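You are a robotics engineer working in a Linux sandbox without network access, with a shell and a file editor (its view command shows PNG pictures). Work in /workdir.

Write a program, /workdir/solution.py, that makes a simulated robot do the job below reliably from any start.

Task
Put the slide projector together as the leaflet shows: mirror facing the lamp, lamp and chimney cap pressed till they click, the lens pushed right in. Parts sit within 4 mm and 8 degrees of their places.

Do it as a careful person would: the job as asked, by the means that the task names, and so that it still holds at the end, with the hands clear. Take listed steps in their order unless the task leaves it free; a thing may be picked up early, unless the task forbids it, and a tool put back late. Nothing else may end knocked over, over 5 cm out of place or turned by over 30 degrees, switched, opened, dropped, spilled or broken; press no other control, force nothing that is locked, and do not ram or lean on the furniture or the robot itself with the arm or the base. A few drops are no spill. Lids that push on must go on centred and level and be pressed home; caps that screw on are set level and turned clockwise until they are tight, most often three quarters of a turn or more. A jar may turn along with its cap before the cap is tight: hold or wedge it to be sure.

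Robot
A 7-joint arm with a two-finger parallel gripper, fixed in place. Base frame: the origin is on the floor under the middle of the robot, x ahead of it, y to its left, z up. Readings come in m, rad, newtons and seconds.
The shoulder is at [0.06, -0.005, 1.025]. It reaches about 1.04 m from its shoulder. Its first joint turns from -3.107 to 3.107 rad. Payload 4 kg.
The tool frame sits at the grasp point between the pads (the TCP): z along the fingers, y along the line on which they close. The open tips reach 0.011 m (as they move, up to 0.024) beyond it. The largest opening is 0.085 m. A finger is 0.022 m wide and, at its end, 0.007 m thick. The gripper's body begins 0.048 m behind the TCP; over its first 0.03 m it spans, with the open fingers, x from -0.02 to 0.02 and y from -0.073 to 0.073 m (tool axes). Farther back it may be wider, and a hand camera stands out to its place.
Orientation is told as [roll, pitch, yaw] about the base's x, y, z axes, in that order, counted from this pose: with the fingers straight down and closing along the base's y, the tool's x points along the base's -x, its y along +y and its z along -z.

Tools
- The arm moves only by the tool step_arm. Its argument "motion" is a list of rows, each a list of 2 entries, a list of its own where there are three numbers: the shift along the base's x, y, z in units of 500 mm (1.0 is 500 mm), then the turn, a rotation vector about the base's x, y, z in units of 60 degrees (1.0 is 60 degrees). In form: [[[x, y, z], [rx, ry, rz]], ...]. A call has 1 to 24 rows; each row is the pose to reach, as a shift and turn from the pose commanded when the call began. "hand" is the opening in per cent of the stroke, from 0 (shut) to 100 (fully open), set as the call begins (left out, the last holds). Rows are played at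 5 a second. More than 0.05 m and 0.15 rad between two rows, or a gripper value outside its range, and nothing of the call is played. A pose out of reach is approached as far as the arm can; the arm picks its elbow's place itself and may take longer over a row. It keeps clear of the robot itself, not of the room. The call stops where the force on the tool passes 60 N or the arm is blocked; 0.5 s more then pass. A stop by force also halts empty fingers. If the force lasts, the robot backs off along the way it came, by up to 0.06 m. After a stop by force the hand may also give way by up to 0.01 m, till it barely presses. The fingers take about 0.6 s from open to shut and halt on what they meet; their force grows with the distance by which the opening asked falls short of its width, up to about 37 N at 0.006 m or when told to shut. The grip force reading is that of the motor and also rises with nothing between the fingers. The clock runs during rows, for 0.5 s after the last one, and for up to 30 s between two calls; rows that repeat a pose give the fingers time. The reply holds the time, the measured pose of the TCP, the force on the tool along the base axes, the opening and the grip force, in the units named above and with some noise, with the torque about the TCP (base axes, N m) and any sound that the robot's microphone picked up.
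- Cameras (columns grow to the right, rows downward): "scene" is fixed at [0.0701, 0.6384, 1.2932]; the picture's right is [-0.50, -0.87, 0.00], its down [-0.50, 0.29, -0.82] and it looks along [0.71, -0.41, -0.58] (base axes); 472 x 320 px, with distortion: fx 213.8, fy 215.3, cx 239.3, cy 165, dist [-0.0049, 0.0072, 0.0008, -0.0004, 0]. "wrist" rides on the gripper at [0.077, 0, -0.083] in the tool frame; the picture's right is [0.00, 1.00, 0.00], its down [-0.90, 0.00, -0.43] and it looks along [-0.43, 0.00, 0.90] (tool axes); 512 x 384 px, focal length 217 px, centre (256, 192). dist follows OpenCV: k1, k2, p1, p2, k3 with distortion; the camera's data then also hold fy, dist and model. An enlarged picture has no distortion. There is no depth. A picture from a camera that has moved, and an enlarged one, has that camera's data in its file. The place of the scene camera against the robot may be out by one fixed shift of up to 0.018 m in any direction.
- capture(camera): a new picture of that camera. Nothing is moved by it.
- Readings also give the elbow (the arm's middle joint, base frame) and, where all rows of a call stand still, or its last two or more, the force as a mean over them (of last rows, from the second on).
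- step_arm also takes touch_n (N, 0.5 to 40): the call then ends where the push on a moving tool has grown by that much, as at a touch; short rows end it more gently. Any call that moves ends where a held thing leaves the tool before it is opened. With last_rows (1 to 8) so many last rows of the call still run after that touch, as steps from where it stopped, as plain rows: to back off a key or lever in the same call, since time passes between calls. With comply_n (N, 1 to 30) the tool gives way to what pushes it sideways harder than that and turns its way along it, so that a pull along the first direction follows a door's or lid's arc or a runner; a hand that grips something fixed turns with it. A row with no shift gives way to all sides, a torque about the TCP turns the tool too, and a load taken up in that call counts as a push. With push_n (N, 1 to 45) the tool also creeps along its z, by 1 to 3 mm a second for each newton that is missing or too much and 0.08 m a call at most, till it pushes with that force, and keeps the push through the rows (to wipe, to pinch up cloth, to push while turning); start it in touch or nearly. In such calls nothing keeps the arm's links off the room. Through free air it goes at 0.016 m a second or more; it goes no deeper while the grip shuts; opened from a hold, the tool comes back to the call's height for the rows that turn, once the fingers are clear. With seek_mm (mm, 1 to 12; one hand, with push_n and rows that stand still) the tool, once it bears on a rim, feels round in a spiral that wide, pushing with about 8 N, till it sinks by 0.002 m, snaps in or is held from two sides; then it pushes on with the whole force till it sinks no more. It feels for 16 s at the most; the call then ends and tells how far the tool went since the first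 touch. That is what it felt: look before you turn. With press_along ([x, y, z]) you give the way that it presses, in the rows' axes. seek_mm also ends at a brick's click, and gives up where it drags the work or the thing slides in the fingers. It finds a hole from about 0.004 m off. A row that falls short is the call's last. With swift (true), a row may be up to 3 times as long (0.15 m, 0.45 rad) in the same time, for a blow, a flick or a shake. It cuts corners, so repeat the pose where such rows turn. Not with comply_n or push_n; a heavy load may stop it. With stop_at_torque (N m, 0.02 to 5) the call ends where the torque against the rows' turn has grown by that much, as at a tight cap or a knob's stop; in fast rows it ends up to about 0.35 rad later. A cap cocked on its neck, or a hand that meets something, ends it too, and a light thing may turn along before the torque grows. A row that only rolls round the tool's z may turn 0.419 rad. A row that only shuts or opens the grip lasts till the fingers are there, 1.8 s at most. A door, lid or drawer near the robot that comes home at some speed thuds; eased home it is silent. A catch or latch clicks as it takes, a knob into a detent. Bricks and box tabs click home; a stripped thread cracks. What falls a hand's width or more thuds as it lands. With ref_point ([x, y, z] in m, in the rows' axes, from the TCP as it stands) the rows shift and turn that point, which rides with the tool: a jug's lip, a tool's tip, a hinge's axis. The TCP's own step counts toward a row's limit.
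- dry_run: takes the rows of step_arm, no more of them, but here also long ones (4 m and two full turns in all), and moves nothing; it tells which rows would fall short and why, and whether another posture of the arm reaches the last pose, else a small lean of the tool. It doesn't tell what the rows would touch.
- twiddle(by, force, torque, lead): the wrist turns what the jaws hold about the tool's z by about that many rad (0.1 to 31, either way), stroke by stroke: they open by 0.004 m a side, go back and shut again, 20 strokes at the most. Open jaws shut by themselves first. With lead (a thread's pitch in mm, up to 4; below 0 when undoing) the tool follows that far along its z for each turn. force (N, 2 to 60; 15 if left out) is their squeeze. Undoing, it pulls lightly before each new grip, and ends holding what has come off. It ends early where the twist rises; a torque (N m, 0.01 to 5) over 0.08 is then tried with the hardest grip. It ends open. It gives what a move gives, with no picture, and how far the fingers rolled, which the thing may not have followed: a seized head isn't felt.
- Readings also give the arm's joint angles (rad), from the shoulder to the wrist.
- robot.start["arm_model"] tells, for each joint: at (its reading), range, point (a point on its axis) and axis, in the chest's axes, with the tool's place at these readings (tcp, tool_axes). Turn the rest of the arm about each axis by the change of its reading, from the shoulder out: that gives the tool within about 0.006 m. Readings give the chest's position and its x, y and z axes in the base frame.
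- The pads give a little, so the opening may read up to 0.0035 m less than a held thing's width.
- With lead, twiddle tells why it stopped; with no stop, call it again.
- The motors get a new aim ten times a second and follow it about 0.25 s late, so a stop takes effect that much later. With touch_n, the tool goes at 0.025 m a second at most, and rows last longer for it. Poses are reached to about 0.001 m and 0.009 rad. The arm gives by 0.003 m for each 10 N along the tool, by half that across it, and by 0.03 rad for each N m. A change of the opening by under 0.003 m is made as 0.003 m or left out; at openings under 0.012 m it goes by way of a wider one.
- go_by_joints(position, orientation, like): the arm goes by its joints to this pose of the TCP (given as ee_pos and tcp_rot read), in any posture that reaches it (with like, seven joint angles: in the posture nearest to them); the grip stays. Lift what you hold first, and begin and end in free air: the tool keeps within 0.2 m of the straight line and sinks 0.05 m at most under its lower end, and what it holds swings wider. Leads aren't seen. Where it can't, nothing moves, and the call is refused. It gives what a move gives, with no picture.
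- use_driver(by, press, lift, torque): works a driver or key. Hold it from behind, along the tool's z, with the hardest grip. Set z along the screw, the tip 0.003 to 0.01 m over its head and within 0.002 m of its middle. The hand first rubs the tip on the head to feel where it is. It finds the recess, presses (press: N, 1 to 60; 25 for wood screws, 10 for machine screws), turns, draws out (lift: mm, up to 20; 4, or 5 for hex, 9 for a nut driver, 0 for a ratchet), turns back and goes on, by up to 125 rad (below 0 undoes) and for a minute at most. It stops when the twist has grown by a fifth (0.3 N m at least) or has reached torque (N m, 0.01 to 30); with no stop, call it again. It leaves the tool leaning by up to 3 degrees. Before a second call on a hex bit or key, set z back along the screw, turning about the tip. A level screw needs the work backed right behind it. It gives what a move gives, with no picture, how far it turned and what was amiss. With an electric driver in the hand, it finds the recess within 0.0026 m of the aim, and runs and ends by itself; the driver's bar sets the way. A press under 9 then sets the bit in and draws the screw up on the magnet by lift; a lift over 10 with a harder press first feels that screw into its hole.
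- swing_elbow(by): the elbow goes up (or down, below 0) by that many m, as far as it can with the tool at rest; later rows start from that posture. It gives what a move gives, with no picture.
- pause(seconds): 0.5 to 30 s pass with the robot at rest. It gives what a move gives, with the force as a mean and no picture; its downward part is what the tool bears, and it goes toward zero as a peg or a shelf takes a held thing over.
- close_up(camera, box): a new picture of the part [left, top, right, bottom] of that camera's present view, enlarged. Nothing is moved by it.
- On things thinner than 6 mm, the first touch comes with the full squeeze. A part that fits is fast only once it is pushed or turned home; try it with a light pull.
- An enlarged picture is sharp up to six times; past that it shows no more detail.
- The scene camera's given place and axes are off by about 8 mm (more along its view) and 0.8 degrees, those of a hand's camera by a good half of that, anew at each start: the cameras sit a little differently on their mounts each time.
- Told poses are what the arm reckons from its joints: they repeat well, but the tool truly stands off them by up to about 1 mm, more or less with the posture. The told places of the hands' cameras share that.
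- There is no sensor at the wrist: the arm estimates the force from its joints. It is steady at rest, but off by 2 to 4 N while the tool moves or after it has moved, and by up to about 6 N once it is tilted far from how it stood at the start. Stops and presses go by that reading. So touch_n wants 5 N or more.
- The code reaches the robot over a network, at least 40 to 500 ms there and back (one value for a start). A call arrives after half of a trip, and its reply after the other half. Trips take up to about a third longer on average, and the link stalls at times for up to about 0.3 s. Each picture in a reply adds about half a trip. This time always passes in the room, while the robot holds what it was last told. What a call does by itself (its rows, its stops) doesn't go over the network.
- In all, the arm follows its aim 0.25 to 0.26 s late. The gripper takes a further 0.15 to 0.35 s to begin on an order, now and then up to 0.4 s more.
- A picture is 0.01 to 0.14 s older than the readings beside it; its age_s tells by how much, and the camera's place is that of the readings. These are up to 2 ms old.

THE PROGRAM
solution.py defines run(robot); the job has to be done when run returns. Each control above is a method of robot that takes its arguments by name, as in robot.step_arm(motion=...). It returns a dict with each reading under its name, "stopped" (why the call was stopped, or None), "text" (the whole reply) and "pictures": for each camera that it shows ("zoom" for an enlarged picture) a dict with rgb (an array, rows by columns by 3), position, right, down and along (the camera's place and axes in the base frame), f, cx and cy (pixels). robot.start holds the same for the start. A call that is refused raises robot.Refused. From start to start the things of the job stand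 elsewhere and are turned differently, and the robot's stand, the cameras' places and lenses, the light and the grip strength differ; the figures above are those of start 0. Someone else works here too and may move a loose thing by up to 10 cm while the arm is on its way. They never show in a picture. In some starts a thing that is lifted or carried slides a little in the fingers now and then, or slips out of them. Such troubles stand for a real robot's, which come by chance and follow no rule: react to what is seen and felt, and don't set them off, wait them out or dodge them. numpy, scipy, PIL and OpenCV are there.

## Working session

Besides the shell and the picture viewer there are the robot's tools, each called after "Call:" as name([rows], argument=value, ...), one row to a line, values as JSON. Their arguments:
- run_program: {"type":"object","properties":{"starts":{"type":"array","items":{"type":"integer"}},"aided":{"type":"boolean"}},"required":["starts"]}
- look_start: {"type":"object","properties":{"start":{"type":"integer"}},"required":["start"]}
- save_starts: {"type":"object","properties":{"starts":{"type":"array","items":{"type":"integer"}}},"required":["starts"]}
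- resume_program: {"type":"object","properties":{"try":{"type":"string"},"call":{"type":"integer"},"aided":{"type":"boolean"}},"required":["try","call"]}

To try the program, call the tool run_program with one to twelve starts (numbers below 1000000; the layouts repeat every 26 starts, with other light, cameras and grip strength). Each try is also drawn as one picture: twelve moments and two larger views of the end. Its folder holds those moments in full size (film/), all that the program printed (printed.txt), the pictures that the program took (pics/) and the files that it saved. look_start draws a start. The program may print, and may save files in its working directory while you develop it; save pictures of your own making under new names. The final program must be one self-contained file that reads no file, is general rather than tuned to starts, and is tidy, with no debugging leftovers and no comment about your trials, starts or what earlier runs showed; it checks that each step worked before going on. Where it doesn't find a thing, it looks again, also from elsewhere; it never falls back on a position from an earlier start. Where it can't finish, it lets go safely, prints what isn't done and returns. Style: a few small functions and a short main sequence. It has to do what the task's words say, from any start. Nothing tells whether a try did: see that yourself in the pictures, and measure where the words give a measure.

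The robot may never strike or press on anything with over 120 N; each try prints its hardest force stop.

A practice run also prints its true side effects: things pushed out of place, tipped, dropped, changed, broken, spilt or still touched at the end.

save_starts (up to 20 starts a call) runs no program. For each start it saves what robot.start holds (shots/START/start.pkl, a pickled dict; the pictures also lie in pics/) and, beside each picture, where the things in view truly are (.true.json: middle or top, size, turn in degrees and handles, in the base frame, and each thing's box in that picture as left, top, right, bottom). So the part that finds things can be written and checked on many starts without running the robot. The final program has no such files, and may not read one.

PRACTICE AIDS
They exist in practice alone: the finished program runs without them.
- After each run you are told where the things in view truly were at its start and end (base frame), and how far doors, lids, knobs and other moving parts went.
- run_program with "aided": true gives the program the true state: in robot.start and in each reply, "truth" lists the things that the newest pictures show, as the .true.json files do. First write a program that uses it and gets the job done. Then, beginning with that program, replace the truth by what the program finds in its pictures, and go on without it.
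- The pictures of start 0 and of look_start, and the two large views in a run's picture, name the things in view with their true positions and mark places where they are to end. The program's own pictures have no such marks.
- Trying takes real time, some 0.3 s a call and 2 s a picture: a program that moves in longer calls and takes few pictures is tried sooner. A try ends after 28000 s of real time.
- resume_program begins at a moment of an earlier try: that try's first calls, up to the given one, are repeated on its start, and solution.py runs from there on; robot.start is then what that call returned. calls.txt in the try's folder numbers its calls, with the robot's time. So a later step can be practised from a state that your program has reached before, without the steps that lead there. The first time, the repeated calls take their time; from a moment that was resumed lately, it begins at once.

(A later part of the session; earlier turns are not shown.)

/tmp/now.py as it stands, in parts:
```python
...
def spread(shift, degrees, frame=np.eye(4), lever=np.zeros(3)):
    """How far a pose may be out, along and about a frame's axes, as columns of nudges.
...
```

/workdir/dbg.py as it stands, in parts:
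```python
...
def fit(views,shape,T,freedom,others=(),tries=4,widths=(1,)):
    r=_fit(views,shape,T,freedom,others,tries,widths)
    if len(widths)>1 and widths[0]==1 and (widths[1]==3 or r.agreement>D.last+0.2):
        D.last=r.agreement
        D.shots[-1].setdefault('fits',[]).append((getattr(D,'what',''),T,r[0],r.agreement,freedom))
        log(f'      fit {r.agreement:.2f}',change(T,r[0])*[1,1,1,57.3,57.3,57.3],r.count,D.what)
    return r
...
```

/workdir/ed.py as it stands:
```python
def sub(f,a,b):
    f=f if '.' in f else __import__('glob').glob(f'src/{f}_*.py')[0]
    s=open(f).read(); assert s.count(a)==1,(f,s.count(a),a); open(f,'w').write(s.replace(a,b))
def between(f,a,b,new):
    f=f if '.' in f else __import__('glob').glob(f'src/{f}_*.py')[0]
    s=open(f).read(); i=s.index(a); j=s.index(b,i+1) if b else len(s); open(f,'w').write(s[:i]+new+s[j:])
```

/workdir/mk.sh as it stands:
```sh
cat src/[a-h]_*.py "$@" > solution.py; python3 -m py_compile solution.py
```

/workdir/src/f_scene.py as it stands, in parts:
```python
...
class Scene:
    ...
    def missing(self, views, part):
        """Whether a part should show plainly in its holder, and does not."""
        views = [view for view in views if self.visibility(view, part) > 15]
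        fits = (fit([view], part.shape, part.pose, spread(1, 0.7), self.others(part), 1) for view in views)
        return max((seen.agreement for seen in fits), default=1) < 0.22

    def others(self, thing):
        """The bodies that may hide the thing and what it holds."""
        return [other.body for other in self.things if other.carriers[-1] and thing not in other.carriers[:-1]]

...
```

```bash
cd /workdir && cat src/h_steps.py && cat inj.py && cat dbg.py
```

```text
# ---------------------------------------------------------------- doing the work

ATTEMPTS, MOVES, ROUNDS = 8, 6, 3
STAGES = 5, 7, 8, 11  # after how many parts the work is looked over
NEAR_BOX, PAD_BOX = [96, 84, 416, 324], [128, 192, 384, 384]
LOOKOUTS = [(520, -270, 1230, 20), (640, -180, 1250, 32), (640, 180, 1250, 32), (520, 270, 1230, 20)]


class Builder:
    """Looks at the table and handles the parts."""

    def __init__(self, robot):
        self.robot, self.arm, self.scene = robot, Arm(robot), Scene()
        self.camera = Camera(robot.start["pictures"]["wrist"], self.arm.pose)
        self.sample, self.taken_at, self.whim, self.pulls = None, None, 0, 0

    @property
    def held(self):
        return next((part for part in self.scene.parts if part.holder is self.arm), None)

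    @property
    def load(self):
        """The bodies that move with the tool, in its frame."""
        held = [(self.held.shape, self.held.place)] if self.held else []
        return [(hand(round(self.arm.width)), np.eye(4))] + held

    def picture(self, box=None):
        if box:
            return self.robot.close_up(camera="wrist", box=box)["pictures"]["zoom"]
        return self.robot.capture(camera="wrist")["pictures"]["wrist"]

    def view(self, picture, held=()):
        """A picture with the gripper and these held bodies blanked out."""
        view = View(self.camera, picture)
        return view.without(solids_of(carried([(gripper(round(self.arm.width)), np.eye(4)), *held], view.tool)))

    def look(self, box=NEAR_BOX):
        view = self.view(self.picture(box))
        self.arm.pose = view.tool
        return view

    def travel(self, goal):
        """Goes to a pose by a clear way, the last stretch gently."""
        *vias, goal = route(self.arm.aim, goal, self.load, self.scene.standing())
        if norm((goal - (vias or [self.arm.aim])[-1])[:3, 3]) > 120:
            vias.append(glide((vias or [self.arm.aim])[-1], goal, 10)[-8])
        if vias:
            self.arm.move(*vias)
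        self.arm.move(goal, touch_n=14)

    def viewpoint(self, T, thing):
        """The first pose at or round T from which the thing shows well, or else the best."""
        scene, sights = self.scene, []
        view = self.sample.without(solids_of([(gripper(round(self.arm.width)), self.sample.tool)]))
        shifts = [0 * X] + [gap * side for gap in (50, 100, 160) for side in circle(8)]
        for yaw, shift in product((0, 50, -50, 100, -100), shifts):
            tool = nudge(T, np.r_[shift, yaw * DEG * Z])
            if not sights or (slack(tool) > 0.1 and clearance(carried(self.load, tool), scene.standing()) > 15):
                others = carried(self.load[1:], tool) + scene.standing(thing)
                sights.append((visibility(view.seen_from(tool), scene.group(thing), thing.pose, others), tool))
                if sights[-1][0] > 0.15 * thing.shape.size:
                    break
        return max(sights, key=lambda sight: sight[0])[1]

    def fly(self, T):
        self.arm.move(*route(self.arm.aim, T, self.load, self.scene.standing()))

    def hover(self, T, thing):
        """Goes high over a pose, or to where the thing shows better, and looks round."""
        over = above(T, self.load, self.scene.standing())
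        self.fly(self.viewpoint(over, thing.carriers[-2]) if thing else over)
        self.arm.raise_elbow()
        view = self.look(None)
        self.scene.watch(view)
        if thing:
            self.scene.track(view, thing)
        return view

    def survey(self):
        """Looks over the whole table from above; gives the views."""
        if not self.held:
            self.arm.grip(FULL_OPENING)
        pictures = []
        for *place, lean in LOOKOUTS:
            place = place + self.whim * RANDOM.uniform(-40, 40, 3)
            tool = facing(place, lean, 180) @ pose(-self.camera.told[:3, 3])
            if not pictures:
                self.arm.swing_to(tool)
            self.arm.move(tool)
            pictures.append(self.picture())
        self.camera.balance(pictures)
        self.sample = View(self.camera, pictures[0])
        return [self.view(picture, self.load[1:]) for picture in pictures]

    def look_round(self, point, box=None):
        """Views of what is round a point, from three sides."""
        views, depth = [], max(apply(T, shape.corners)[:, 2].max() for shape, T in self.load)
        for yaw in (100, 180, 260):
            tools = [facing(point, lean, yaw) @ pose(-(130 + depth) * Z) for lean in (10, 20, 30, 40, 50)]
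            tool = next((tool for tool in tools if slack(tool) > 0.15), None)
            if tool is not None:
                self.fly(above(tool, self.load, self.scene.standing()))
                views.append(self.view(self.picture(box), self.load[1:]))
        return views

    def take_stock(self, views):
        """Finds whatever has moved or is missing, looking closely where a part was last seen."""
        scene = self.scene
        scene.check(views)
        for thing in sorted(scene.things, key=lambda thing: -thing.shape.size):
            if not thing.holder:
                close = self.look_round((*thing.middle[:2], TABLE + 50)) if thing.fallen else []
                needed = thing is scene.base or any(thing in part.carriers for part in scene.parts)
                if not scene.find(views + close, thing) and needed:
                    thing.scope += 500
                    raise Trouble(f"the {thing.name} is not in sight")

    def get_bearings(self):
        """Finds the camera's true place on the hand, and everything on the table."""
        scene, views = self.scene, self.survey()
        pad_view = View(self.camera, self.picture(PAD_BOX))
        find_pads(pad_view)
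        scene.map_table(views)
        scene.find(views, scene.leaflet)
        if not scene.find(views, scene.base):
            raise Trouble("the base is not in sight")
        close = self.look_round(apply(scene.base.pose, DECK * Z), NEAR_BOX)
        scene.base.settle(calibrate(pad_view, views + close, scene.base.pose))
        for view in close:
            scene.track(view, scene.base)
        if scene.leaflet.holder:  # its printed columns look alike, so it may lie farther along its length
            T = scene.leaflet.pose
            scene.follow(views, scene.leaflet, [T], spread((1.2, 30, 0.02), (0.02, 0.02, 0.3), T), 0)
        self.take_stock(views)

    def best_move(self, part, start, seats, firm):
        """The easiest move of the part into one of the seats, from where it is or from another seat."""
        homeward = seats[0].holder is part.home.holder
        grips = part.laden if part.laden and self.scene.group(part) is not part.shape else part.grips
        options = [hold for hold in holds(grips, firm) if hold.cost < WEAK or not (firm and homeward)]
        if start is self.held:
            start, options = None, [Hold(inv(part.place), self.arm.width, 0)]
        return choose(part.shape, options, start, seats, self.scene.standing(part), self.whim)

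    def stopovers(self, part):
        """Seats in which the part can be put down to be taken anew: in its packing, on end, or flat on the table."""
        scene = self.scene
        if part.packing and part.packing.holder.holder:
            yield [part.packing] if part.tipped else part.packing.turns((0, 180))
        flat = [turn for turn in ANY_SIDE if steady(part.shape, turn)]
        flat = sorted(flat, key=lambda turn: -turn[2, :3] @ part.pose[2, :3])[:1 if part.settled else 2]
        for turns in part.stands, flat:
            yield [Seat(scene.table, pose(spot) @ turned(Z, yaw) @ resting(part.shape, turn))
                   for spot in scene.free_spots(part) for yaw in ROUND[::2] for turn in turns]

    def best_stopover(self, part, seats, firm):
        """The easiest move to one of the seats, which are given with the cost of going on from them."""
        moves = [move._replace(cost=move.cost + onward + 3 * (move.hold.cost >= WEAK) * twist(part.pose, seat.pose))
                 for seat, onward in seats.items() if (move := self.best_move(part, part, [seat], firm))]
        return min(moves, key=lambda move: move.cost, default=None)

    def plan(self, part, firm):
        """The part's next move: home, or to a stopover from which it can get home, or at least to lie flat.

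        Unless the plan has to be firm, the grip may be slight and a flat part may go in half turned.
        """
        goals = part.home.release.turns((0,) if firm and part.twins != ROUND else part.twins)
        if move := self.best_move(part, part, goals, firm):
            return move
        for seats in self.stopovers(part):
            useful = {seat: 2 * move.cost for seat in seats if (move := self.best_move(part, seat, goals, firm))}
            if move := self.best_stopover(part, useful, firm):
                return move
            goals += useful
        return None if firm or part.settled else self.best_stopover(part, dict.fromkeys(seats, 0), firm)

    def grasp(self, thing, hold):
        """Closes the fingers on a thing with this hold."""
        arm, scene, up = self.arm, self.scene, approach(thing.pose @ hold.tool)

        def tool(gap):
            return pose(gap * up) @ thing.pose @ hold.tool

        self.hover(tool(30), thing)
        arm.grip(opening(tool(0), hold.width, scene.standing()) or openings(hold.width)[-1])
        self.travel(tool(30))
        scene.track(self.look(), thing)
        flat = thing.middle[2] < TABLE + 3  # then the fingertips have to brush the table
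        arm.move(tool(22), tool(-2 * flat), touch_n=10)
        arm.grip(0)

    def let_go(self, *but):
        """Opens the fingers as far as there is room, and draws them off."""
        arm = self.arm
        arm.grip(opening(arm.pose, arm.width, self.scene.standing(*but)) or openings(arm.width)[-1])
        arm.move(pose(40 * approach(arm.pose)) @ arm.aim, stride=12)

    def pick(self, part, hold):
        """Takes the part with this hold and lifts it clear."""
        arm, scene = self.arm, self.scene
        self.grasp(part, hold)
        if abs(arm.width - hold.width) > 1.5 + 0.08 * hold.width:
            self.let_go(part)
            raise part.astray("is not between the fingers")
        out, part.holder, part.place, self.taken_at = part.out, arm, inv(hold.tool), arm.aim
        gap = way_out(part.shape, part.pose, hold, out, scene.standing()) or 45
        arm.move(pose(gap * out) @ arm.aim, stride=8)

    def put_back(self):
        """Lowers whatever the fingers hold to where they took it, and lets go."""
        arm, part = self.arm, self.held
        self.travel(raised(self.taken_at, 70))
        arm.reach(self.taken_at, touch_n=6)
        part.lose()
        self.let_go()

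    def check_hold(self, views, expected):
        """Sees how far the part has slipped in the fingers, by views that have different things behind it."""
        views, down = [view.seen_from(np.eye(4)) for view in views], -self.taken_at[2, :3]
        shape, lever, sag = self.held.shape, expected[:3, 3], pose(turn=np.arctan2(down[0], down[2]) * Y)
        slid = fit(views, shape, expected, spread((0.7, 0.3, 2.5), (0.5, 0.7, 0.5), sag, lever), widths=(1, 3))
        swung = fit(views, shape, expected, spread((4, 0.3, 4), (0.5, 8, 0.5), sag, lever), widths=(1, 2))
        seen = swung if swung.agreement > slid.agreement + 0.2 else slid
        if views[1:] and seen.agreement < 0.24:
            self.put_back()
            raise Trouble("the part has turned in the fingers")
        self.held.place = seen.pose

    def put(self, part, seat):
        """Carries the held part to a seat, pushes it in and lets go."""
        arm, scene = self.arm, self.scene

        def tool(gap):
            return pose(gap * seat.out) @ seat.pose @ inv(part.place)

        holder = seat.holder if seat.depth else None
        gap = way_out(part.shape, seat.pose, Hold(inv(part.place), arm.width, 0), seat.out, scene.standing())
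        if not gap:
            raise Trouble(f"the {part.name} has shifted in the fingers")
        gripped, views = part.place, [self.hover(tool(gap), holder)]
        self.check_hold(views, gripped)
        self.travel(tool(gap))
        views.append(self.look())
        self.check_hold(views, gripped)
        if holder:
            scene.track(views[-1], holder)
        arm.move(tool(seat.depth + 4), touch_n=8)
        self.insert(part, seat)
        proud = (part.pose - seat.pose)[:3, 3] @ seat.out if seat.depth else 0
        part.settle(pose(proud * seat.out) @ seat.pose, seat.holder)
        part.level = part.shape is not LENS or seat.depth > 0
        self.let_go(part)

    def insert(self, part, seat):
        """Pushes the held part into the seat, feeling for the way in if it lands on the rim."""
        arm, out = self.arm, seat.out

        def gap():
            return (part.pose - seat.pose)[:3, 3] @ out

        def advance(force):
            arm.reach(pose(-(gap() + 2) * out) @ arm.aim, touch_n=force)

        def home():
            return arm.clicks > clicks or gap() < (-9 if part.clicks else 0.3)

        clicks, halfway = arm.clicks, max(seat.depth / 2, 3)
        inside = max(seat.depth - 4.5, halfway)
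        advance(7)
        if not seat.depth:
            return
        if gap() > halfway and not part.tipped:
            advance(11)
        if gap() > inside:
            arm.push(-out, 10, rows=2, seek_mm=4)
            arm.ease(out)
        if gap() < inside and part.crown:
            arm.press(-out, 10 if part.tipped else min(part.force, 30), home)
        elif gap() < inside:
            advance(part.force)
        part.clicked = part.clicks and arm.clicks > clicks
        if not (part.clicked or -9 - seat.fall < gap() < halfway):
            arm.move(pose((seat.depth + 15 - gap()) * out) @ arm.aim, stride=8)
            raise Trouble(f"the {part.name} does not go in")
        if seat.fall and gap() < -3:
            arm.move(pose(-gap() * out) @ arm.aim, stride=4)

    def hold_on(self, thing, grip):
        """The easiest hold with this grip on a thing that stays where it is."""
        options = holds((grip,))
        costs = strain(thing.pose @ [hold.tool for hold in options]) + [hold.cost for hold in options]
        for i in np.argsort(costs)[:np.isfinite(costs).sum()]:
            if opening(thing.pose @ options[i].tool, grip.width, self.scene.standing()):
                return options[i]
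        raise Trouble(f"the fingers cannot get at the {thing.name}")

    def press(self, part):
        """Presses a part home with the shut fingertips."""
        arm, scene = self.arm, self.scene
        hold = self.hold_on(part, Grip(tuple(part.crown + 3 * Z), 0, 0, ROUND))
        arm.grip(0)
        self.travel(raised(part.pose @ hold.tool, 20))
        scene.track(self.look(), part.holder)
        arm.move(raised(part.pose @ hold.tool, 8))
        arm.reach(raised(arm.aim, -35), touch_n=6)
        clicks, home = arm.clicks, apply(part.home.pose, part.crown)[2]
< truncated lines 309-452 >
...AAAAAAAAAAAAAAAAAAAAAAAAAAAAAAAAAAAAAAAAAAAAAAAAAAAAAAAAAAAAAAAAAAAAAAAAAAAAAAAAAAAAAAAAAAAAAAAAAAAAAAAAAAAAAAAAAAAAAAAAAAAAAAAAAAAAAAAAAAAAAAAAAAAAAAAAAAAAAAAAAAAAAAAAAAAAAAAAAAAAAAAAAAAAAAAAAAAAAAAAAAAAAAAAAAAAAAAAAAAAAAAAAAAAAAAAAAAAAAAAAAAAAAAAAAAAAAAAAAAAAAAAAAAAAAAAAAAAAAAAAAAAAAAAAAAAAAAAAAAAAAAAAAAAAAAAAAAAAAAAAAAAAAAAAAAAAAAAAAAAAAAAAAAAAAAAAAAAAAAAAAAAAAAAAAAAAAAAAAAAAAAAAAAAAAAAAAAAAAAAAAAAAAAAAAAAAAAAAAAAAAAAAAAAAAAAAAAAAAAAAAAAAAAAAAAAAAAAAAAAAAAAAAAAAAAAAAAAAAAAAAAAAAAAAAAAAAAAAAAAAAAAAAAAAAAAAAAAAAAAAAAAAAAAAAAAAAAAAAAAAAAAAAAAAAAAAAAAAAAAAAAAAAAAAAAAAAAAAAAAAAAAAAAAAAAAAAAAAAAAAAAAAAAAAAAAAAAAAAAAAAAAAAAAAAAAAAAAAAAAAAAAAAAAAAAAAAAAAAAAAAAAAAAAAAAAAAAAAAAAAAAAAAAAAAAAAAAAAAAAAAAAAAAAAAAAAAAAAAAAAAAAAAAAAAAAAAAAAAAAAAAAAAAAAAAAAAAAAAAAAAAAAAAAAAAAAAAAAAAAAAAAAAAAAAAAAAAAAAAAAAAAAAAAAAAAAAAAAAAAAAAAAAAAAAAAAAAAAAAAAAAAAAAAAAAAAAAAAAAAAAAAAAAAAAAAAAAAAAAAAAAAAAAAAAAAAAAAAAAAAAAAAAAAAAAAAAAAAAAAAAAAAAAAAAAAAAAAAAAAAAAAAAAAAAAAAAAAAAAAAAAAAAAAAAAAAAAAAAAAAAAAAAAAAAAAAAAAAAAAAAAAAAAAAAAAAAAAAAAAAAAAAAAAAAAAAAAAAAAAAAAAAAAAAAAAAAAAAAAAAAAAAAAAAAAAAAAAAAAAAAAAAAAAAAAAAAAAAAAAAAAAAAAAAAAAAAAAAAAAAAAAAAAAAAAAAAAAAAAAAAAAAAAAAAAAAAAAAAAAAAAAAAAAAAAAAAAAAAAAAAAAAAAAAAAAAAAAAAAAAAAAAAAAAAAAAAAAAAAAAAAAAAAAAAAAAAAAAAAAAAAAAAAAAAAAAAAAAAAAAAAAAAAAAAAAAAAAAAAAAAAAAAAAAAAAAAAAAAAAAAAAAAAAAAAAAAAAAAAAAAAAAAAAAAAAAAAAAAAAAAAAAAAAAAAAAAAAAAAAAAAAAAAAAAAAAAAAAAAAAAAAAAAAAAAAAAAAAAAAAAAAAAAAAAAAAAAAAAAAAAAAAAAAAAAAAAAAAAAAAAAAAAAAAAAAAAAAAAAAAAAAAAAAAAAAAAAAAAAAAAAAAAAAAAAAAAAAAAAAAAAAAAAAAAAAAAAAAAAAAAAAAAAAAAAAAAAAAAAAAAAAAAAAAAAAAAAAAAAAAAAAAAAAAAAAAAAAAAAAAAAAAAAAAAAAAAAAAAAAAAAAAAAAAAAAAAAAAAAAAAAAAAAAAAAAAAAAAAAAAAAAAAAAAAAAAAAAAAAAAAAAAAAAAAAAAAAAAAAAAAAAAAAAAAAAAAAAAAAAAAAAAAAAAAAAAAAAAAAAAAAAAAAAAAAAAAAAAAAAAAAAAAAAAAAAAAAAAAAAAAAAAAAAAAAAAAAAAAAAAAAAAAAAAAAAAAA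AAAAAAAAAAAAAAAAAAAAAAAAAAAAAAAAAAAAAAAAAAAAAAAAAAAAAAAAAAAAAAAAAAAAAAAAAAAAAAAAAAAAAAAAAAAAAAAAAAAAAAAAAAAAAAAAAAAAAAAAAAAAAAAAAAAAAAAAAAAAAAAAAAAAAAAAAAAAAAAAAAAAAAAAAAAAAAAAAAAAAAAAAAAAAAAAAAAAAAAAAAAAAAAAAAAAAAAAAAAAAAAAAAAAAAAAAAAAAAAAAAAAAAAAAAAAAAAAAAAAAAAAAAAAAAAAAAAAAAAAAAAAAAAAAAAAAAAAAAAAAAAAAAAAAAAAAAAAAAAAAAAAAAAAAAAAAAAAAAAAAAAAAAAAAAAAAAAAAAAAAAAAAAAAAAAAAAAAAAAAAAAAAAAAAAAAAAAAAAAAAAAAAAAAAAAAAAAAAAAAAAAAAAAAAAAAAAAAAAAAAAAAAAAAAAAAAAAAAAAAAAAAAAAAAAAAAAAAAAAAAAAAAAAAAAAAAAAAAAAAAAAAAAAAAAAAAAAAAAAAAAAAAAAAAAAAAAAAAAAAAAAAAAAAAAAAAAAAAAAAAAAAAAAAAAAAAAAAAAAAAAAAAAAAAAAAAAAAAAAAAAAAAAAAAAAAAAAAAAAAAAAAAAAAAAAAAAAAAAAAAAAAAAAAAAAAAAAAAAAAAAAAAAAAAAAAAAAAAAAAAAAAAAAAAAAAAAAAAAAAAAAAAAAAAAAAAAAAAAAAAAAAAAAAAAAAAAAAAAAAAAAAAAAAAAAAAAAAAAAAAAAAAAAAAAAAAAAAAAAAAAAAAAAAAAAAAAAAAAAAAAAAAAAAAAAAAAAAAAAAAAAAAAAAAAAAAAAAAAAAAAAAAAAAAAAAAAAAAAAAAAAAAAAAAAAAAAAAAAAAAAAAAAAAAAAAAAAAAAAAAAAAAAAAAAAAAAAAAAAAAAAAAAAAAAAAAAAAAAAAAAAAAAAAAAAAAAAAAAAAAAAAAAAAAAAAAAAAAAAAAAAAAAAAAAAAAAAAAAAAAAAAAAAAAAAAAAAAAAAAAAAAAAAAAAAAAAAAAAAAAAAAAAAAAAAAAAAAAAAAAAAAAAAAAAAAAAAAAAAAAAAAAAAAAAAAAAAAAAAAAAAAAAAAAAAAAAAAAAAAAAAAAAAAAAAAAAAAAAAAAAAAAAAAAAAAAAAAAAAAAAAAAAAAAAAAAAAAAAAAAAAAAAAAAAAAAAAAAAAAAAAAAAAAAAAAAAAAAAAAAAAAAAAAAAAAAAAAAAAAAAAAAAAAAAAAAAAAAAAAAAAAAAAAAAAAAAAAAAAAAAAAAAAAAAAAAAAAAAAAAAAAAAAAAAAAAAAAAAAAAAAAAAAAAAAAAAAAAAAAAAAAAAAAAAAAAAAAAAAAAAAAAAAAAAAAAAAAAAAAAAAAAAAAAAAAAAAAAAAAAAAAAAAAAAAAAAAAAAAAAAAAAAAAAAAAAAAAAAAAAAAAAAAAAAAAAAAAAAAAAAAAAAAAAAAAAAAAAAAAAAAAAAAAAAAAAAAAAAAAAAAAAAAAAAAAAAAAAAAAAAAAAAAAAAAAAAAAAAAAAAAAAAAAAAAAAAAAAAAAAAAAAAAAAAAAAAAAAAAAAAAAAAAAAAAAAAAAAAAAAAAAAAAAAAAAAAAAAAAAAAAAAAAAAAAAAAAAAAAAAAAAAAAAAAAAAAAAAAAAAAAAAAAAAAAAAAAAAAAAAAAAAAAAAAAAAAAAAAAAAAAAAAAAAAAAAAAAAAAAAAAAAAAAAAAAAAAAAAAAAAAAAAAAAAAAAAAAAAAAAAAAAAAAAAAAAAAAAAAAAAAAAAAAAAAAAAAAAAAAAAAAAAAAAAAAAAAAAAAAAAAAAAAAAAAAAAAAAAAAAAAAAAAAAAAAAAAAAAAAAAAAAAAAAAAAAAAAAAAAAAAAAAAAAAAAAAAAAAAAAAAAAAAAAAAAAAAAAAAAAAAAAAAAAAAAAAAAAAAAAAAAAAAAAAAAAAAAAAAAAAAAAAAAAAAAAAAAAAAAAAAAAAAAAAAAAAAAAAAAAAAAAAAAAAAAAAAAAAAAAAAAAAAAAAAAAAAAAAAAAAAAAAAAAAAAAAAAAAAAAAAAAAAAAAAAAAAAAAAAAAAAAAAAAAAAAAAAAAAAAAAAAAAAAAAAAAAAAAAAAAAAAAAAAAAAAAAAAAAAAAAAAAAAAAAAAAAAAAAAAAAAAAAAAAAAAAAAAAAAAAAAAAAAAAAAAAAAAAAAAAAAAAAAAAAAAAAAAAAAAAAAAAAAAAAAAAAAAAAAAAAAAAAAAAAAAAAACUdJRijAVzdGF0ZZR9lCiMBGJhc2WUKIwFdGFibGWUaAZoCUsAhZRoC4eUUpQoSwFLBEsEhpRoE4lDgKXVaAU/BdO/LJDgRduN7j/1zaZgqpVHP7Qmlz9TioBAjqdd19uN7r+AwES+PgXTv4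KE3WXpLyq/gsGCKBRVZUCgppG7oUP4PhJkzez0dki/zuU5av//7z8+PrMYrR+HQAAAAAAAAAAAAAAAAAAAAAAAAAAAAAAAAAAAAAAAAPA/lHSUYohOiXSUjAdsZWFmbGV0lChoNWgGaAlLAIWUaAuHlFKUKEsBSwRLBIaUaBOJQ4B2qT+jP4zvP+0LSukEcMW/hoisZDb+aT/wHzxD1FuMQOQ7bm1ZcMU/lQ3BpzuM7z+R6Xs9LXdqv/6ZKPhHT2FAbZLVnHYxZb/44jhg93FuP+XZuX/q/+8/EC6qW8Muh0AAAAAAAAAAAAAAAAAAAAAAAAAAAAAAAAAAAAAAAADwP5R0lGKITol0lIwLc2xpZGUgYmxvY2uUKGg1aAZoCUsAhZRoC4eUUpQoSwFLBEsEhpRoE4lDgHa5rgv2/uI/9AwdYm7A6T+hU3qv3gFiPyMsnp+sAYVA5c+KPmvA6b/vfodJ1/7iP6skVDFyVnQ/UWLenJfBXcBxjjTWNgtmPzDidIuJUXO/fzXzFOH/7z8lFyEzEx2HQAAAAAAAAAAAAAAAAAAAAAAAAAAAAAAAAAAAAAAAAPA/lHSUYohOiXSUjAxvcHRpY3MgYmxvY2uUKGg1aAZoCUsAhZRoC4eUUpQoSwFLBEsEhpRoE4lDgHzv6FhtCZk/s/ZU8Yz97z9PDzePK0I2PwQlHFrznYFAkmbQBIH9779UtTAcsQmZP+bCipdes2u/q7WXDJPOfUCvkSg4qsJrv3ht/lhc1TC/XCa44/P/7z+esgnbfh2HQAAAAAAAAAAAAAAAAAAAAAAAAAAAAAAAAAAAAAAAAPA/lHSUYohOiXSUjARsYW1wlChoNGgGaAlLAIWUaAuHlFKUKEsBSwRLBIaUaBOJQ4BetsBd1Ojuv6WbDgUxkNA/5fGhz/s4cb88/fbAlolQwOTSQe9ikNC/1nw/p9no7r/K6+PM2x9lPwBgYv87u7A/mwib4e3Na7++oNbOxFFtP/iuG33m/+8/gBlG0jYsIUAAAAAAAAAAAAAAAAAAAAAAAAAAAAAAAAAAAAAAAADwP5R0lGKIToh0lIwGbWlycm9ylChoNGgGaAlLAIWUaAuHlFKUKEsBSwRLBIaUaBOJQ4Ad5A90+//vPwybMs3st1E/B7bBYpYnXT9EkQ66tfpYwF25U+5jrVG/PHhzsPz/7z/WP/GqoiFXvwDAa6MJJZG/S5OKx/otXb8LsxrhkRlXP1Gz8Zb6/+8/AIBUqpvnHUAAAAAAAAAAAAAAAAAAAAAAAAAAAAAAAAAAAAAAAADwP5R0lGKITol0lIwOcmVhciBjb25kZW5zZXKUKGg0aAZoCUsAhZRoC4eUUpQoSwFLBEsEhpRoE4lDgHZrBiXQ/+8/6Wf9QWHGdL+6FLc7IUdyP0AKKZRI6T3AhqAcZOu/dD8pxNUP4//vP4IPExzlyVY/AIBgWtI/nL8AeyNvdk5yv1WcX2nyala/xzReF+n/7z9A2LiuIDogQAAAAAAAAAAAAAAAAAAAAAAAAAAAAAAAAAAAAAAAAPA/lHSUYohOiXSUjA9mcm9udCBjb25kZW5zZXKUKGg0aAZoCUsAhZRoC4eUUpQoSwFLBEsEhpRoE4lDgB+s2D/k/+8/ByC15NdLaz8dAX+g2w1wPzBPzYGrAzpAeevuta1oa79WCPNd5//vPzC0rNQtumw/ACChCZCFtD/OFmKujgFwv1R0FFaV1Wy/9uQp/+L/7z8Ad8XzjCEgQAAAAAAAAAAAAAAAAAAAAAAAAAAAAAAAAAAAAAAAAPA/lHSUYohOiXSUjAtoZWF0IGZpbHRlcpQoaDRoBmgJSwCFlGgLh5RSlChLAUsESwSGlGgTiUOAjIeJoLP/7z86aDGt8oVTvwpJJi+UToG/AOiEm7ZIAcCYofc3DnxUPyxDmNXL/+8/uilWFMBufD8AfEH4nyHRPyDJB8chSoE/MUBIbZB5fL9oJHiWgv/vPwCcO6QDOyBAAAAAAAAAAAAAAAAAAAAAAAAAAAAAAAAAAAAAAAAA8D+UdJRiiE6JdJSMBGhvb2SUKGg0aAZoCUsAhZRoC4eUUpQoSwFLBEsEhpRoE4lDgDiUjk/e/+8/TGeHzX03dz/ttreRYZHyvoC33hcvQkLAEIbvD4Q3d7+LO3mU2v/vP008nCGF516/AHhIB1eZxT+QQzo1MW3dPpoWGV7Q514/oqbVRPz/7z9AzPdWoTc4QAAAAAAAAAAAAAAAAAAAAAAAAAAAAAAAAAAAAAAAAPA/lHSUYohOiXSUjAtjaGltbmV5IGNhcJQoaH1oBmgJSwCFlGgLh5RSlChLAUsESwSGlGgTiUOAsuGYbOT/7z+HVg34nJVqP74Hru6nQ3C/MP1MGLuoPcA2bGPCLHxqv9qc2j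zr/+8/hJgsMuALaT8AAJ2q5AWWv0AnXsEETnA/ei4Pct7waL/b2z2q5f/vP5CoaKeljVRAAAAAAAAAAAAAAAAAAAAAAAAAAAAAAAAAAAAAAAAA8D+UdJRiiE6IdJSMDXNsaWRlIGNhcnJpZXKUKGg0aAZoCUsAhZRoC4eUUpQoSwFLBEsEhpRoE4lDgO96Zvjp/+8/bCvbIYAoPT8MANsnhK9yv07UWf6bllBARbPnnhe7Pb/NG+Pw+//vP6UzWMHcXV+/oCohViO+P8Ddd/8ina5yPzwX+1B1Zl8/VxupVeb/7z8ARbPQtwAgQAAAAAAAAAAAAAAAAAAAAAAAAAAAAAAAAAAAAAAAAPA/lHSUYohOiXSUjAtmaXJzdCBzbGlkZZQoaI1oBmgJSwCFlGgLh5RSlChLAUsESwSGlGgTiUOAAAAAAAAA8D8AAAAAAAAAAAAAAAAAAAAAAAAAAAAAAAAAAAAAAAAAAAAAAAAAAPA/AAAAAAAAAAAAAAAAAAA/QAAAAAAAAAAAAAAAAAAAAAAAAAAAAADwP5qZmZmZmTVAAAAAAAAAAAAAAAAAAAAAAAAAAAAAAAAAAAAAAAAA8D+UdJRiiE6JdJSMDHNlY29uZCBzbGlkZZQoaI1oBmgJSwCFlGgLh5RSlChLAUsESwSGlGgTiUOAAAAAAAAA8D8AAAAAAAAAAAAAAAAAAAAAAAAAAAAAAAAAAAAAAAAAAAAAAAAAAPA/AAAAAAAAAAAAAAAAAAA/wAAAAAAAAAAAAAAAAAAAAAAAAAAAAADwP5qZmZmZmTVAAAAAAAAAAAAAAAAAAAAAAAAAAAAAAAAAAAAAAAAA8D+UdJRiiE6JdJSMBGxlbnOUKGg0aAZoCUsAhZRoC4eUUpQoSwFLBEsEhpRoE4lDgAAAAAAAALA8AAAAAAAAAAAAAAAAAADwP83MzMzMTFVAAAAAAAAAAAAAAAAAAADwPwAAAAAAAAAAAAAAAAAAAAAAAAAAAADwvwAAAAAAAAAAAAAAAAAAsDwAAAAAAMBKQAAAAAAAAAAAAAAAAAAAAAAAAAAAAAAAAAAAAAAAAPA/lHSUYohOiXSUdXUu'))
def _run(robot):
    robot.start=dict(robot.start,pictures=robot._r.capture(camera='wrist')['pictures'])
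    b=Builder(robot); sc=b.scene; vars(b.camera).update(F['camera']); sc.top=F['top']; P={t.name:t for t in sc.things}; P['table']=sc.table
    for n,(h,place,level,last,clicked) in F['state'].items(): t=P[n]; t.holder,t.place,t.level,t.clicked=P[h],place,level,clicked
    b.sample=View(b.camera,b.picture())
    with suppress(Trouble): b.assemble(sc.parts)
    b.stand_clear(); log('LEFT',[p.name for p in sc.parts if not p.seated])


# ======== debug harness
import builtins, pickle, time, traceback, os
_log=open('log.txt','w'); _t0=time.time()
np.set_printoptions(precision=1,suppress=True,linewidth=200)
def log(*a): builtins.print(*a,file=_log,flush=True)
D=SimpleNamespace(truth=[],n=0,shots=[],b=None,view=None,calls=0)
TN={'base':'projector base','leaflet':'projector leaflet','hood':'lamp hood','lamp':'projector lamp','mirror':'lamp mirror','lens':'projection lens','rear condenser':'condenser lens','front condenser':'condenser lens','first slide':'mountain slide','second slide':'mountain slide'}
def terr(th):
    c=[t for t in D.truth if t['name']==TN.get(th.name,th.name)]
    if not c or not th.carriers[-1]: return ''
    m=apply(th.pose,th.shape.middle); t=min(c,key=lambda t:norm(np.array(t['centre'])*1e3-m))
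    yw=np.degrees(np.arctan2(th.pose[1,0],th.pose[0,0]))
    return f"err {m-np.array(t['centre'])*1e3} yaw {(yw-t['yaw']+180)%360-180:.1f} tilt {np.degrees(np.arccos(min(1,th.pose[2,2]))):.1f}/{t['tilt']}"
class Spy:
    def __init__(s,r): s._r=r; s.start=r.start; s.Refused=r.Refused
    def __getattr__(s,name):
        def call(**k):
            r=getattr(s._r,name)(**k); D.calls+=1
            if r.get('pictures'):
                D.truth=r.get('truth') or []; p=list(r['pictures'].values())[0]
                D.shots.append(dict(call=D.calls,pic=p,truth=D.truth,width=D.b.arm.width,tool=D.b.arm.pose))
                log(f'  #{D.calls} pic', *[l for l in r['text'].split('\n') if 'heard' in l])
            else:
                skip=('time_s','ee_pos','tcp_rot','contact_force','torque','grip_width','grasp_force','joint angles','elbow','chest position','chest axes','mean force')
                extra=[l for l in r['text'].split('\n') if l.split(':')[0] not in skip and not l.startswith('joints allow')]
                o={a:(np.round(b,1) if not isinstance(b,str) else b) for a,b in k.items() if a not in('motion','position','orientation','like','press_along')}
                log(f"  #{D.calls} {r['time_s']}s {name if name!='step_arm' else len(k['motion'])}",*[f'{a}={b}' for a,b in o.items()],np.array(r['ee_pos'])*1e3,np.degrees(r['tcp_rot']).round(),'F',np.array(r['contact_force']),'w',round(r['grip_width']*1e3,1),'J',np.array(r['joint angles']),*extra)
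            return r
        return call
def wrap(cls,name,after=None,before=None):
    f=getattr(cls,name)
    def g(self,*a,**k):
        if before: before(self,*a)
        t=time.process_time(); r=f(self,*a,**k)
        if after: after(self,r,time.process_time()-t,*a)
        return r
    setattr(cls,name,g)
_fit=fit; D.finds=[]; D.merits=[]
def fit(views,shape,T,freedom,others=(),tries=4,widths=(1,)):
    r=_fit(views,shape,T,freedom,others,tries,widths)
    if len(widths)>1 and widths[0]==1 and (widths[1]==3 or r.agreement>D.last+0.2):
        D.last=r.agreement
        D.shots[-1].setdefault('fits',[]).append((getattr(D,'what',''),T,r[0],r.agreement,freedom))
        log(f'      fit {r.agreement:.2f}',change(T,r[0])*[1,1,1,57.3,57.3,57.3],r.count,D.what)
    return r
_merit=merit
def merit(views,shape,seen):
    r=_merit(views,shape,seen); D.merits.append((r,seen)); D.merit=r; return r
def _state():
    if D.shots: D.shots[-1]['things']={t.name:(t.pose,getattr(t.holder,'name','arm' if t.holder is D.b.arm else 'table')) for t in D.b.scene.things if t.carriers[-1]}; D.shots[-1]['mount']=D.b.camera.mount
def _vb(self,views,th,*a): D.verbose=1; D.what=th.name; _state()
def _va(self,r,t,view,th,*a): D.verbose=0; log(f'    seen {th.name}',terr(th),f'{t:.1f}s'); _state()
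wrap(Scene,'follow',_va,_vb)
def _true_in_hand(th):
    c=[t for t in D.truth if t['name']==TN.get(th.name,th.name)]
    if not c: return ''
    m=apply(th.pose,th.shape.middle); t=min(c,key=lambda t:norm(np.array(t['centre'])*1e3-m))
    return np.array(apply(inv(D.b.arm.pose),np.array(t['centre'])*1e3))
def _hb(self,views,exp): D.what=self.held.name; _state()
def _ha(self,r,t,views,exp):
    th=self.held; tr=_true_in_hand(th); _state()
    if len(tr): log(f'    hold {th.name} slid',tr-apply(exp,th.shape.middle),'err',apply(th.place,th.shape.middle)-tr,terr(th)[-24:])
wrap(Builder,'check_hold',_ha,_hb)
_vi=View.__init__
def _vinit(self,cam,pic): _vi(self,cam,pic); self.call=next((s['call'] for s in D.shots if s['pic'] is pic),None)
View.__init__=_vinit
def _fb(sc,views,th):
    D.merits=[]; D.merit=0; D.lost=not th.holder
    D.finds.append(dict(name=th.name,call=D.calls,views=[(v.call,np.packbits(v.clear)) for v in views],top=sc.top,mount=D.b.camera.mount,rgb=D.b.camera.table_rgb,
        state={t.name:(getattr(t.holder,'name','arm' if t.holder is D.b.arm else 'table' if t.holder else None),t.place,t.level,None,t.clicked) for t in sc.things}))
def _fa(sc,r,t,views,th):
    if r:
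        calls=[v.call for v in views]; D.truth=[x for s in D.shots if s['call'] in calls for x in s['truth']]
    log(f'    find {th.name} {int(D.lost)} {r} {D.merit:.2f}',getattr(th.holder,'name','level' if th.level else 'LOOSE') if r else '',terr(th) if r else '',f'{t:.1f}s')
wrap(Scene,'find',_fa,_fb)
wrap(Builder,'get_bearings',lambda s,r,t: log('   mount',change(s.camera.told,s.camera.mount)*[1,1,1,573,573,573],s.scene.base.pose[:3,3]))
wrap(Builder,'plan',lambda s,r,t,part,firm: log(f'   plan {part.name} {firm}',r and (r.hold.width,r.hold.cost,r.hold.tool[:3,2].round(2),getattr(r.seat.holder,'name','table'),round(r.cost,2)),f'{t:.1f}s'))
wrap(Builder,'install',lambda s,r,t,part: log(f'  INSTALLED {part.name}',D.mis,part.clicked),lambda s,part: log(f'== {part.name}  ({time.time()-_t0:.0f}s real)'))
for _n in ('look_over','pick','put','insert','press','survey','recover','pinch','draw_base_nearer','inspect'):
    if hasattr(Builder,_n): wrap(Builder,_n,(lambda n: lambda s,r,t,*a: log(f'   /{n}',np.array(a[0].misfit) if a and n in('insert','press','pinch') else ''))(_n),(lambda n: lambda s,*a: log(f'   {n}'))(_n))
wrap(Builder,'inspect',lambda s,r,t,p: setattr(D,'mis',np.array(p.misfit)))
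def print(*a):
    import sys
    if isinstance(sys.exc_info()[1],ValueError): log(traceback.format_exc())
    log('  PRINT',*a)
_init=Builder.__init__
def _i(self,robot): D.b=self; _init(self,robot)
Builder.__init__=_i
_ti=Trouble.__init__
def _tinit(self,*a): log('  !! TROUBLE',*a); _ti(self,*a)
Trouble.__init__=_tinit
_run=run
def run(robot):
    try: _run(Spy(robot))
    except Exception: log(traceback.format_exc()); builtins.print('CRASH',traceback.format_exc()[-60:])
    finally:
        log(f'end {time.time()-_t0:.0f}s real, cpu {time.process_time():.0f} rss {__import__("resource").getrusage(0).ru_maxrss//1024}')
        pickle.dump(dict(shots=D.shots,finds=D.finds,camera=D.b.camera and vars(D.b.camera)),open('shots.pkl','wb'))
```

```bash
cd /workdir && cat > e37.py <<'EOF'
from ed import *
sub('f','''        fits = (fit([view], part.shape, part.pose, spread(1, 0.7), self.others(part), 1) for view in views)
        return max((seen.agreement for seen in fits), default=1) < 0.22
''','''        return bool(views) and fit(views, part.shape, part.pose, spread(1, 0.7), self.others(part), 1).agreement < 0.27
''')
EOF
python3 e37.py && sh mk.sh dbg.py inj.py && awk 'length>120' src/*.py; sed -n '300,460p' src/h_steps.py
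```

```text
        """Presses a part home with the shut fingertips."""
        arm, scene = self.arm, self.scene
        hold = self.hold_on(part, Grip(tuple(part.crown + 3 * Z), 0, 0, ROUND))
        arm.grip(0)
        self.travel(raised(part.pose @ hold.tool, 20))
        scene.track(self.look(), part.holder)
        arm.move(raised(part.pose @ hold.tool, 8))
        arm.reach(raised(arm.aim, -35), touch_n=6)
        clicks, home = arm.clicks, apply(part.home.pose, part.crown)[2]

        def proud():
            return apply(arm.pose, gripper(0).corners)[:, 2].min() - home

        arm.press(-Z, part.force, lambda: arm.clicks > clicks if part.clicks else proud() < 1)
        part.clicked |= arm.clicks > clicks
        part.settle(raised(part.pose, proud() - part.misfit[1]))
        arm.move(raised(arm.aim, 40), stride=12)
        if not part.entered:
            raise part.astray("is not under the fingers")
        self.inspect(part)

    def far_off(self, part, pulls):
        """Whether the part's home is near the end of the reach, and the base may be drawn in once more."""
        return not self.held and self.pulls < pulls and norm((part.home.pose[:3, 3] - SHOULDER)[:2]) > 680

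    def draw_base_nearer(self):
        """Slides the base a little towards the robot by its standard."""
        arm, base = self.arm, self.scene.base
        self.pulls += 1
        self.grasp(base, self.hold_on(base, Grip((108, 0, 76), 51.2, 8, ACROSS)))
        place = inv(arm.pose) @ base.pose
        arm.move(pose(-26 * turned(Z, azimuth(base.pose[:3, 3]))[:3, 0]) @ arm.aim, stride=4)
        base.settle(pose((arm.pose @ place - base.pose)[:3, 3] * (1, 1, 0)) @ base.pose)
        self.let_go(base)
        self.hover(arm.aim, base)

    def inspect(self, part):
        """Sees how a part sits in its home, from more sides if it seems not to be right in."""
        scene, views = self.scene, [self.look()]
        scene.track(views[0], part.holder)
        guesses = part.sittings
        freedom = spread((0.7, 0.7, 1.5), 1.5, guesses[0])
        scene.follow(views, part, guesses, freedom, 0.1)
        if not part.clicked and np.any(np.abs(part.misfit) > (2, 2.5, 4)):
            scene.follow(views + self.look_round(part.middle, NEAR_BOX), part, guesses, freedom, 0.1)

    def advance(self, part):
        """Takes a part a step nearer to its home."""
        if self.arm.bent_back and not self.held:
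            self.rise()
            self.arm.swing_to(facing(self.arm.aim[:3, 3], 0, 180))
        move = self.plan(part, True) or (not self.far_off(part, 2) and self.plan(part, False))
        if not move and self.far_off(part, 5 if self.whim else 2):
            return self.draw_base_nearer()
        if not move and self.held:
            self.put_back()
        if not move:
            raise part.astray("cannot be brought home from where it is")
        if not self.held:
            self.pick(part, move.hold)
        self.put(part, move.seat)
        if move.seat.holder is part.home.holder:
            self.inspect(part)
            if not (part.entered or part.tipped and part.at_home):
                raise part.astray("sits askew")

    def install(self, part):
        """Brings one part home."""
        for _ in range(MOVES):
            if not part.entered:
                self.advance(part)
        if part.entered and not part.seated:
            (self.press if part.crown else self.advance)(part)
        if not part.seated:
            raise Trouble(f"the {part.name} is not right home")
        part.place = part.nearest_home.place

    def rise(self):
        """Takes the hand up and out of the work."""
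        arm, obstacles = self.arm, self.scene.standing()
        try:
            over = above(arm.aim, self.load, obstacles, 40) if obstacles else arm.aim
        except Trouble:
            over = raised(arm.aim, 100)
        arm.reach(over)
        arm.move(drawn_in(raised(arm.aim, SHOULDER[2] + 30 - arm.aim[2, 3]), 0))

    def recover(self, attempt):
        """Looks afresh at what the hand holds and where everything is; now and then it tries a new grip."""
        if self.held:
            self.arm.grip(0)
            if self.arm.width < 1.5:
                self.held.lose()
            elif attempt % 3 == 0:
                self.put_back()
        self.rise()
        if self.scene.top is not None:
            probes.cache_clear()
            self.take_stock(self.survey())

    def persist(self, step, *args):
        """Does a step, and after a trouble looks round and tries it again in another way."""
        for attempt in range(ATTEMPTS):
            self.whim = min(0.3 * max(attempt - 1, 0), 1)
            try:
                if attempt:
                    self.recover(attempt)
                return step(*args)
            except (Trouble, ValueError, self.robot.Refused) as trouble:
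                print(f"Trouble: {trouble}")
        raise Trouble("it failed too often")

    def look_over(self):
        """Checks from three sides that what has been put in is still there, and right home."""
        scene, views = self.scene, self.look_round(apply(self.scene.base.pose, DECK * Z))
        self.take_stock(views)
        for part in scene.parts:
            if part.holder is part.home.holder:
                guesses = part.sittings
                scene.follow(views, part, guesses, spread((0.5, 0.5, 1.2), 0.8, guesses[0]), 0)

    def assemble(self, parts):
        """Puts in those of the parts that are not home, till a look over the work finds that all are."""
        for _ in range(ROUNDS):
            for part in parts:
                if not part.seated:
                    self.persist(self.install, part)
            self.persist(self.look_over)
            if all(part.seated for part in parts):
                break

    def stand_clear(self):
        """Empties the hand, if need be, and takes it away from the work."""
        for step in [self.put_back] * bool(self.held) + [self.rise]:
            with suppress(Trouble, self.robot.Refused):
                step()


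def run(robot):
    builder = Builder(robot)
    parts = builder.scene.parts
    with suppress(Trouble):
        builder.persist(builder.get_bearings)
        for count in STAGES:
            builder.assemble(parts[:count])
    builder.stand_clear()
    left = ", ".join(part.name for part in parts if not part.seated)
    print(f"Not in place: {left}." if left else "The projector is put together.")
```

Call:
resume_program(try="050_start192", call=320, aided=true)

```text
start 192: the program ran to its end; ended at 1010 s after 77 calls; force stops 0; side effects: none; picture: runs/057_start192/film.png
truly, at the start (base frame, m): projector base middle [0.529, 0.168, 0.782], turned -107.0 degrees; lamp mirror middle [0.564, 0.51, 0.779], turned -89.0 degrees; condenser lens middle [0.563, 0.548, 0.779], turned -89.0 degrees; heat filter middle [0.565, 0.434, 0.779], turned -89.0 degrees; condenser lens middle [0.565, 0.472, 0.779], turned -89.0 degrees; lamp hood middle [0.804, 0.481, 0.785], turned -4.0 degrees; slide carrier middle [0.619, -0.065, 0.773], turned -54.0 degrees; mountain slide middle [0.655, -0.096, 0.769], turned -54.0 degrees; mountain slide middle [0.677, -0.126, 0.769], turned -54.0 degrees; projection lens middle [0.711, -0.172, 0.781], turned -54.0 degrees; projector lamp middle [0.497, 0.372, 0.753], turned -14.0 degrees; chimney cap middle [0.687, 0.132, 0.751], turned 100.0 degrees; slide block middle [0.672, -0.119, 0.754], turned -54.0 degrees
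truly, at the end (base frame, m): projector base middle [0.53, 0.169, 0.782], turned -107.0 degrees; lamp hood middle [0.541, 0.203, 0.809], turned -107.0 degrees; slide carrier middle [0.48, 0.115, 0.777], turned -107.0 degrees; mountain slide middle [0.509, 0.106, 0.794], turned -107.0 degrees; mountain slide middle [0.45, 0.125, 0.794], turned -107.0 degrees; projection lens middle [0.495, 0.06, 0.793], turned -107.0 degrees; chimney cap middle [0.549, 0.232, 0.858], turned -55.0 degrees
```

```bash
cd /workdir && grep -v '^  #' runs/057_start192/log.txt | grep -v ' fit ' | cut -c1-150 | head -70; cat runs/057_start192/printed.txt
```

```text
   look_over
    find base 0 True 0.17 level err [-0.8  0.2  0.4] yaw -0.2 tilt 0.0/0 7.6s
    find leaflet 0 True 0.44 level  0.1s
    find slide block 0 True 0.34 level err [ 0.2 -0.3 -4.7] yaw 0.2 tilt 0.3/0 0.1s
    find optics block 0 True 0.45 level err [-1.2  0.8 -0.5] yaw 0.3 tilt 0.2/0 0.1s
    find hood 1 True 0.18 LOOSE err [  4.2 -10.6   9.6] yaw 179.9 tilt 14.6/90 38.2s
    seen lamp err [0.1 0.2 0.6] yaw -179.2 tilt 0.3/0 0.5s
    seen mirror err [-0.1  0.4 -1.2] yaw -0.4 tilt 0.1/0 0.5s
    seen rear condenser err [-0.9  0.6 -0.8] yaw 0.6 tilt 0.4/0 0.5s
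    seen front condenser err [-0.2  0.1  0.4] yaw -0.3 tilt 0.4/0 0.5s
    seen heat filter err [-0.5  0.2 -0.8] yaw -0.6 tilt 0.5/0 0.5s
    seen chimney cap err [ 75.5 -61.5  45.3] yaw 179.9 tilt 14.6/90 0.2s
    seen slide carrier err [-0.4  0.2 -0.7] yaw -0.4 tilt 0.4/0 1.4s
    seen first slide err [-0.1  0.2  0.2] yaw -0.4 tilt 0.7/0 0.4s
    seen second slide err [ 0.2 -0.4 -0.4] yaw -0.4 tilt 0.4/0 0.4s
    seen lens err [0.  1.  0.2] yaw 179.1 tilt 91.3/1 0.2s
   /look_over 
== hood  (74s real)
   plan hood True (79.7, 0.0, array([-0.3,  0. , -1. ]), 'base', np.float64(0.29)) 0.3s
   pick
    seen base err [-0.8  0.2  0.4] yaw -0.2 tilt 0.0/0 0.7s
    seen slide block err [-0.   0.2 -4.7] yaw 0.4 tilt 0.3/0 0.2s
    seen optics block err [-1.1  0.8 -0.5] yaw 0.2 tilt 0.2/0 0.3s
  !! TROUBLE the hood lies the other way round
  PRINT Trouble: the hood lies the other way round
   recover
   survey
   /survey 
    find base 0 True 0.32 level err [-0.3 -0.1  0.4] yaw -0.2 tilt 0.0/0 1.1s
    find leaflet 0 True 0.60 level  0.4s
    find slide block 0 True 0.43 level err [ 1.2  0.1 -4.7] yaw 0.5 tilt 0.3/0 0.4s
    find optics block 0 True 0.38 level err [-0.   0.5 -0.5] yaw 0.3 tilt 0.2/0 0.3s
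    find hood 0 True 0.23 LOOSE err [ -0.1 -19.9   0.2] yaw -0.4 tilt 166.7/90 0.4s
   /recover 
== hood  (113s real)
   plan hood True None 1.1s
   plan hood False None 23.1s
  !! TROUBLE the hood cannot be brought home from where it is
  PRINT Trouble: the hood cannot be brought home from where it is
   recover
   survey
   /survey 
    find base 0 True 0.29 level err [-0.3 -0.1  0.3] yaw -0.2 tilt 0.0/0 1.0s
    find leaflet 0 True 0.61 level  0.3s
    find slide block 0 True 0.37 level err [ 1.1  0.1 -4.7] yaw 0.5 tilt 0.3/0 0.3s
    find optics block 0 True 0.35 level  0.2s
    find hood 1 True 0.49 LOOSE err [-0.1 -0.1 -0.4] yaw 0.2 tilt 89.5/90 38.4s
   /recover 
== hood  (210s real)
   plan hood True (48, 0.62, array([ 0. ,  0.7, -0.7]), 'base', np.float64(3.13)) 0.1s
   pick
    seen base err [-1.3  0.2  0.3] yaw -0.2 tilt 0.0/0 0.6s
    seen slide block err [-0.1 -0.1 -4.7] yaw 0.5 tilt 0.3/0 0.3s
    seen hood err [-1.1 -0.2 -0.3] yaw 0.3 tilt 90.0/90 1.3s
    seen hood err [-1.1 -0.2 -0.2] yaw 0.3 tilt 90.0/90 1.3s
    seen hood err [-1.1 -0.2 -0.1] yaw 0.2 tilt 90.3/90 1.2s
   /pick 
   put
    seen base err [-0.8 -0.2  0.3] yaw -0.4 tilt 0.0/0 0.6s
    seen base err [-0.8 -0.2  0.3] yaw -0.5 tilt 0.0/0 0.6s
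    hold hood slid [-0.1  0.3  0.6] err [ 0.6 -0.4 -0. ] -0.4] yaw 0.2 tilt 0.7/1
    hold hood slid [-0.2 -0.3  1.2] err [ 0.6  0.2 -0.7] 0.1] yaw -0.3 tilt 0.1/0
    seen base err [-0.8 -0.2  0.3] yaw -0.5 tilt 0.0/0 0.0s
   insert
   /insert [ 0.5 -0.1  0.3]
   /put 
   inspect
    seen base err [-0.4 -0.5  0.3] yaw -0.3 tilt 0.0/0 0.5s
    seen hood err [-1.   0.4  0.1] yaw -0.4 tilt 0.1/0 0.3s
   /inspect 
```

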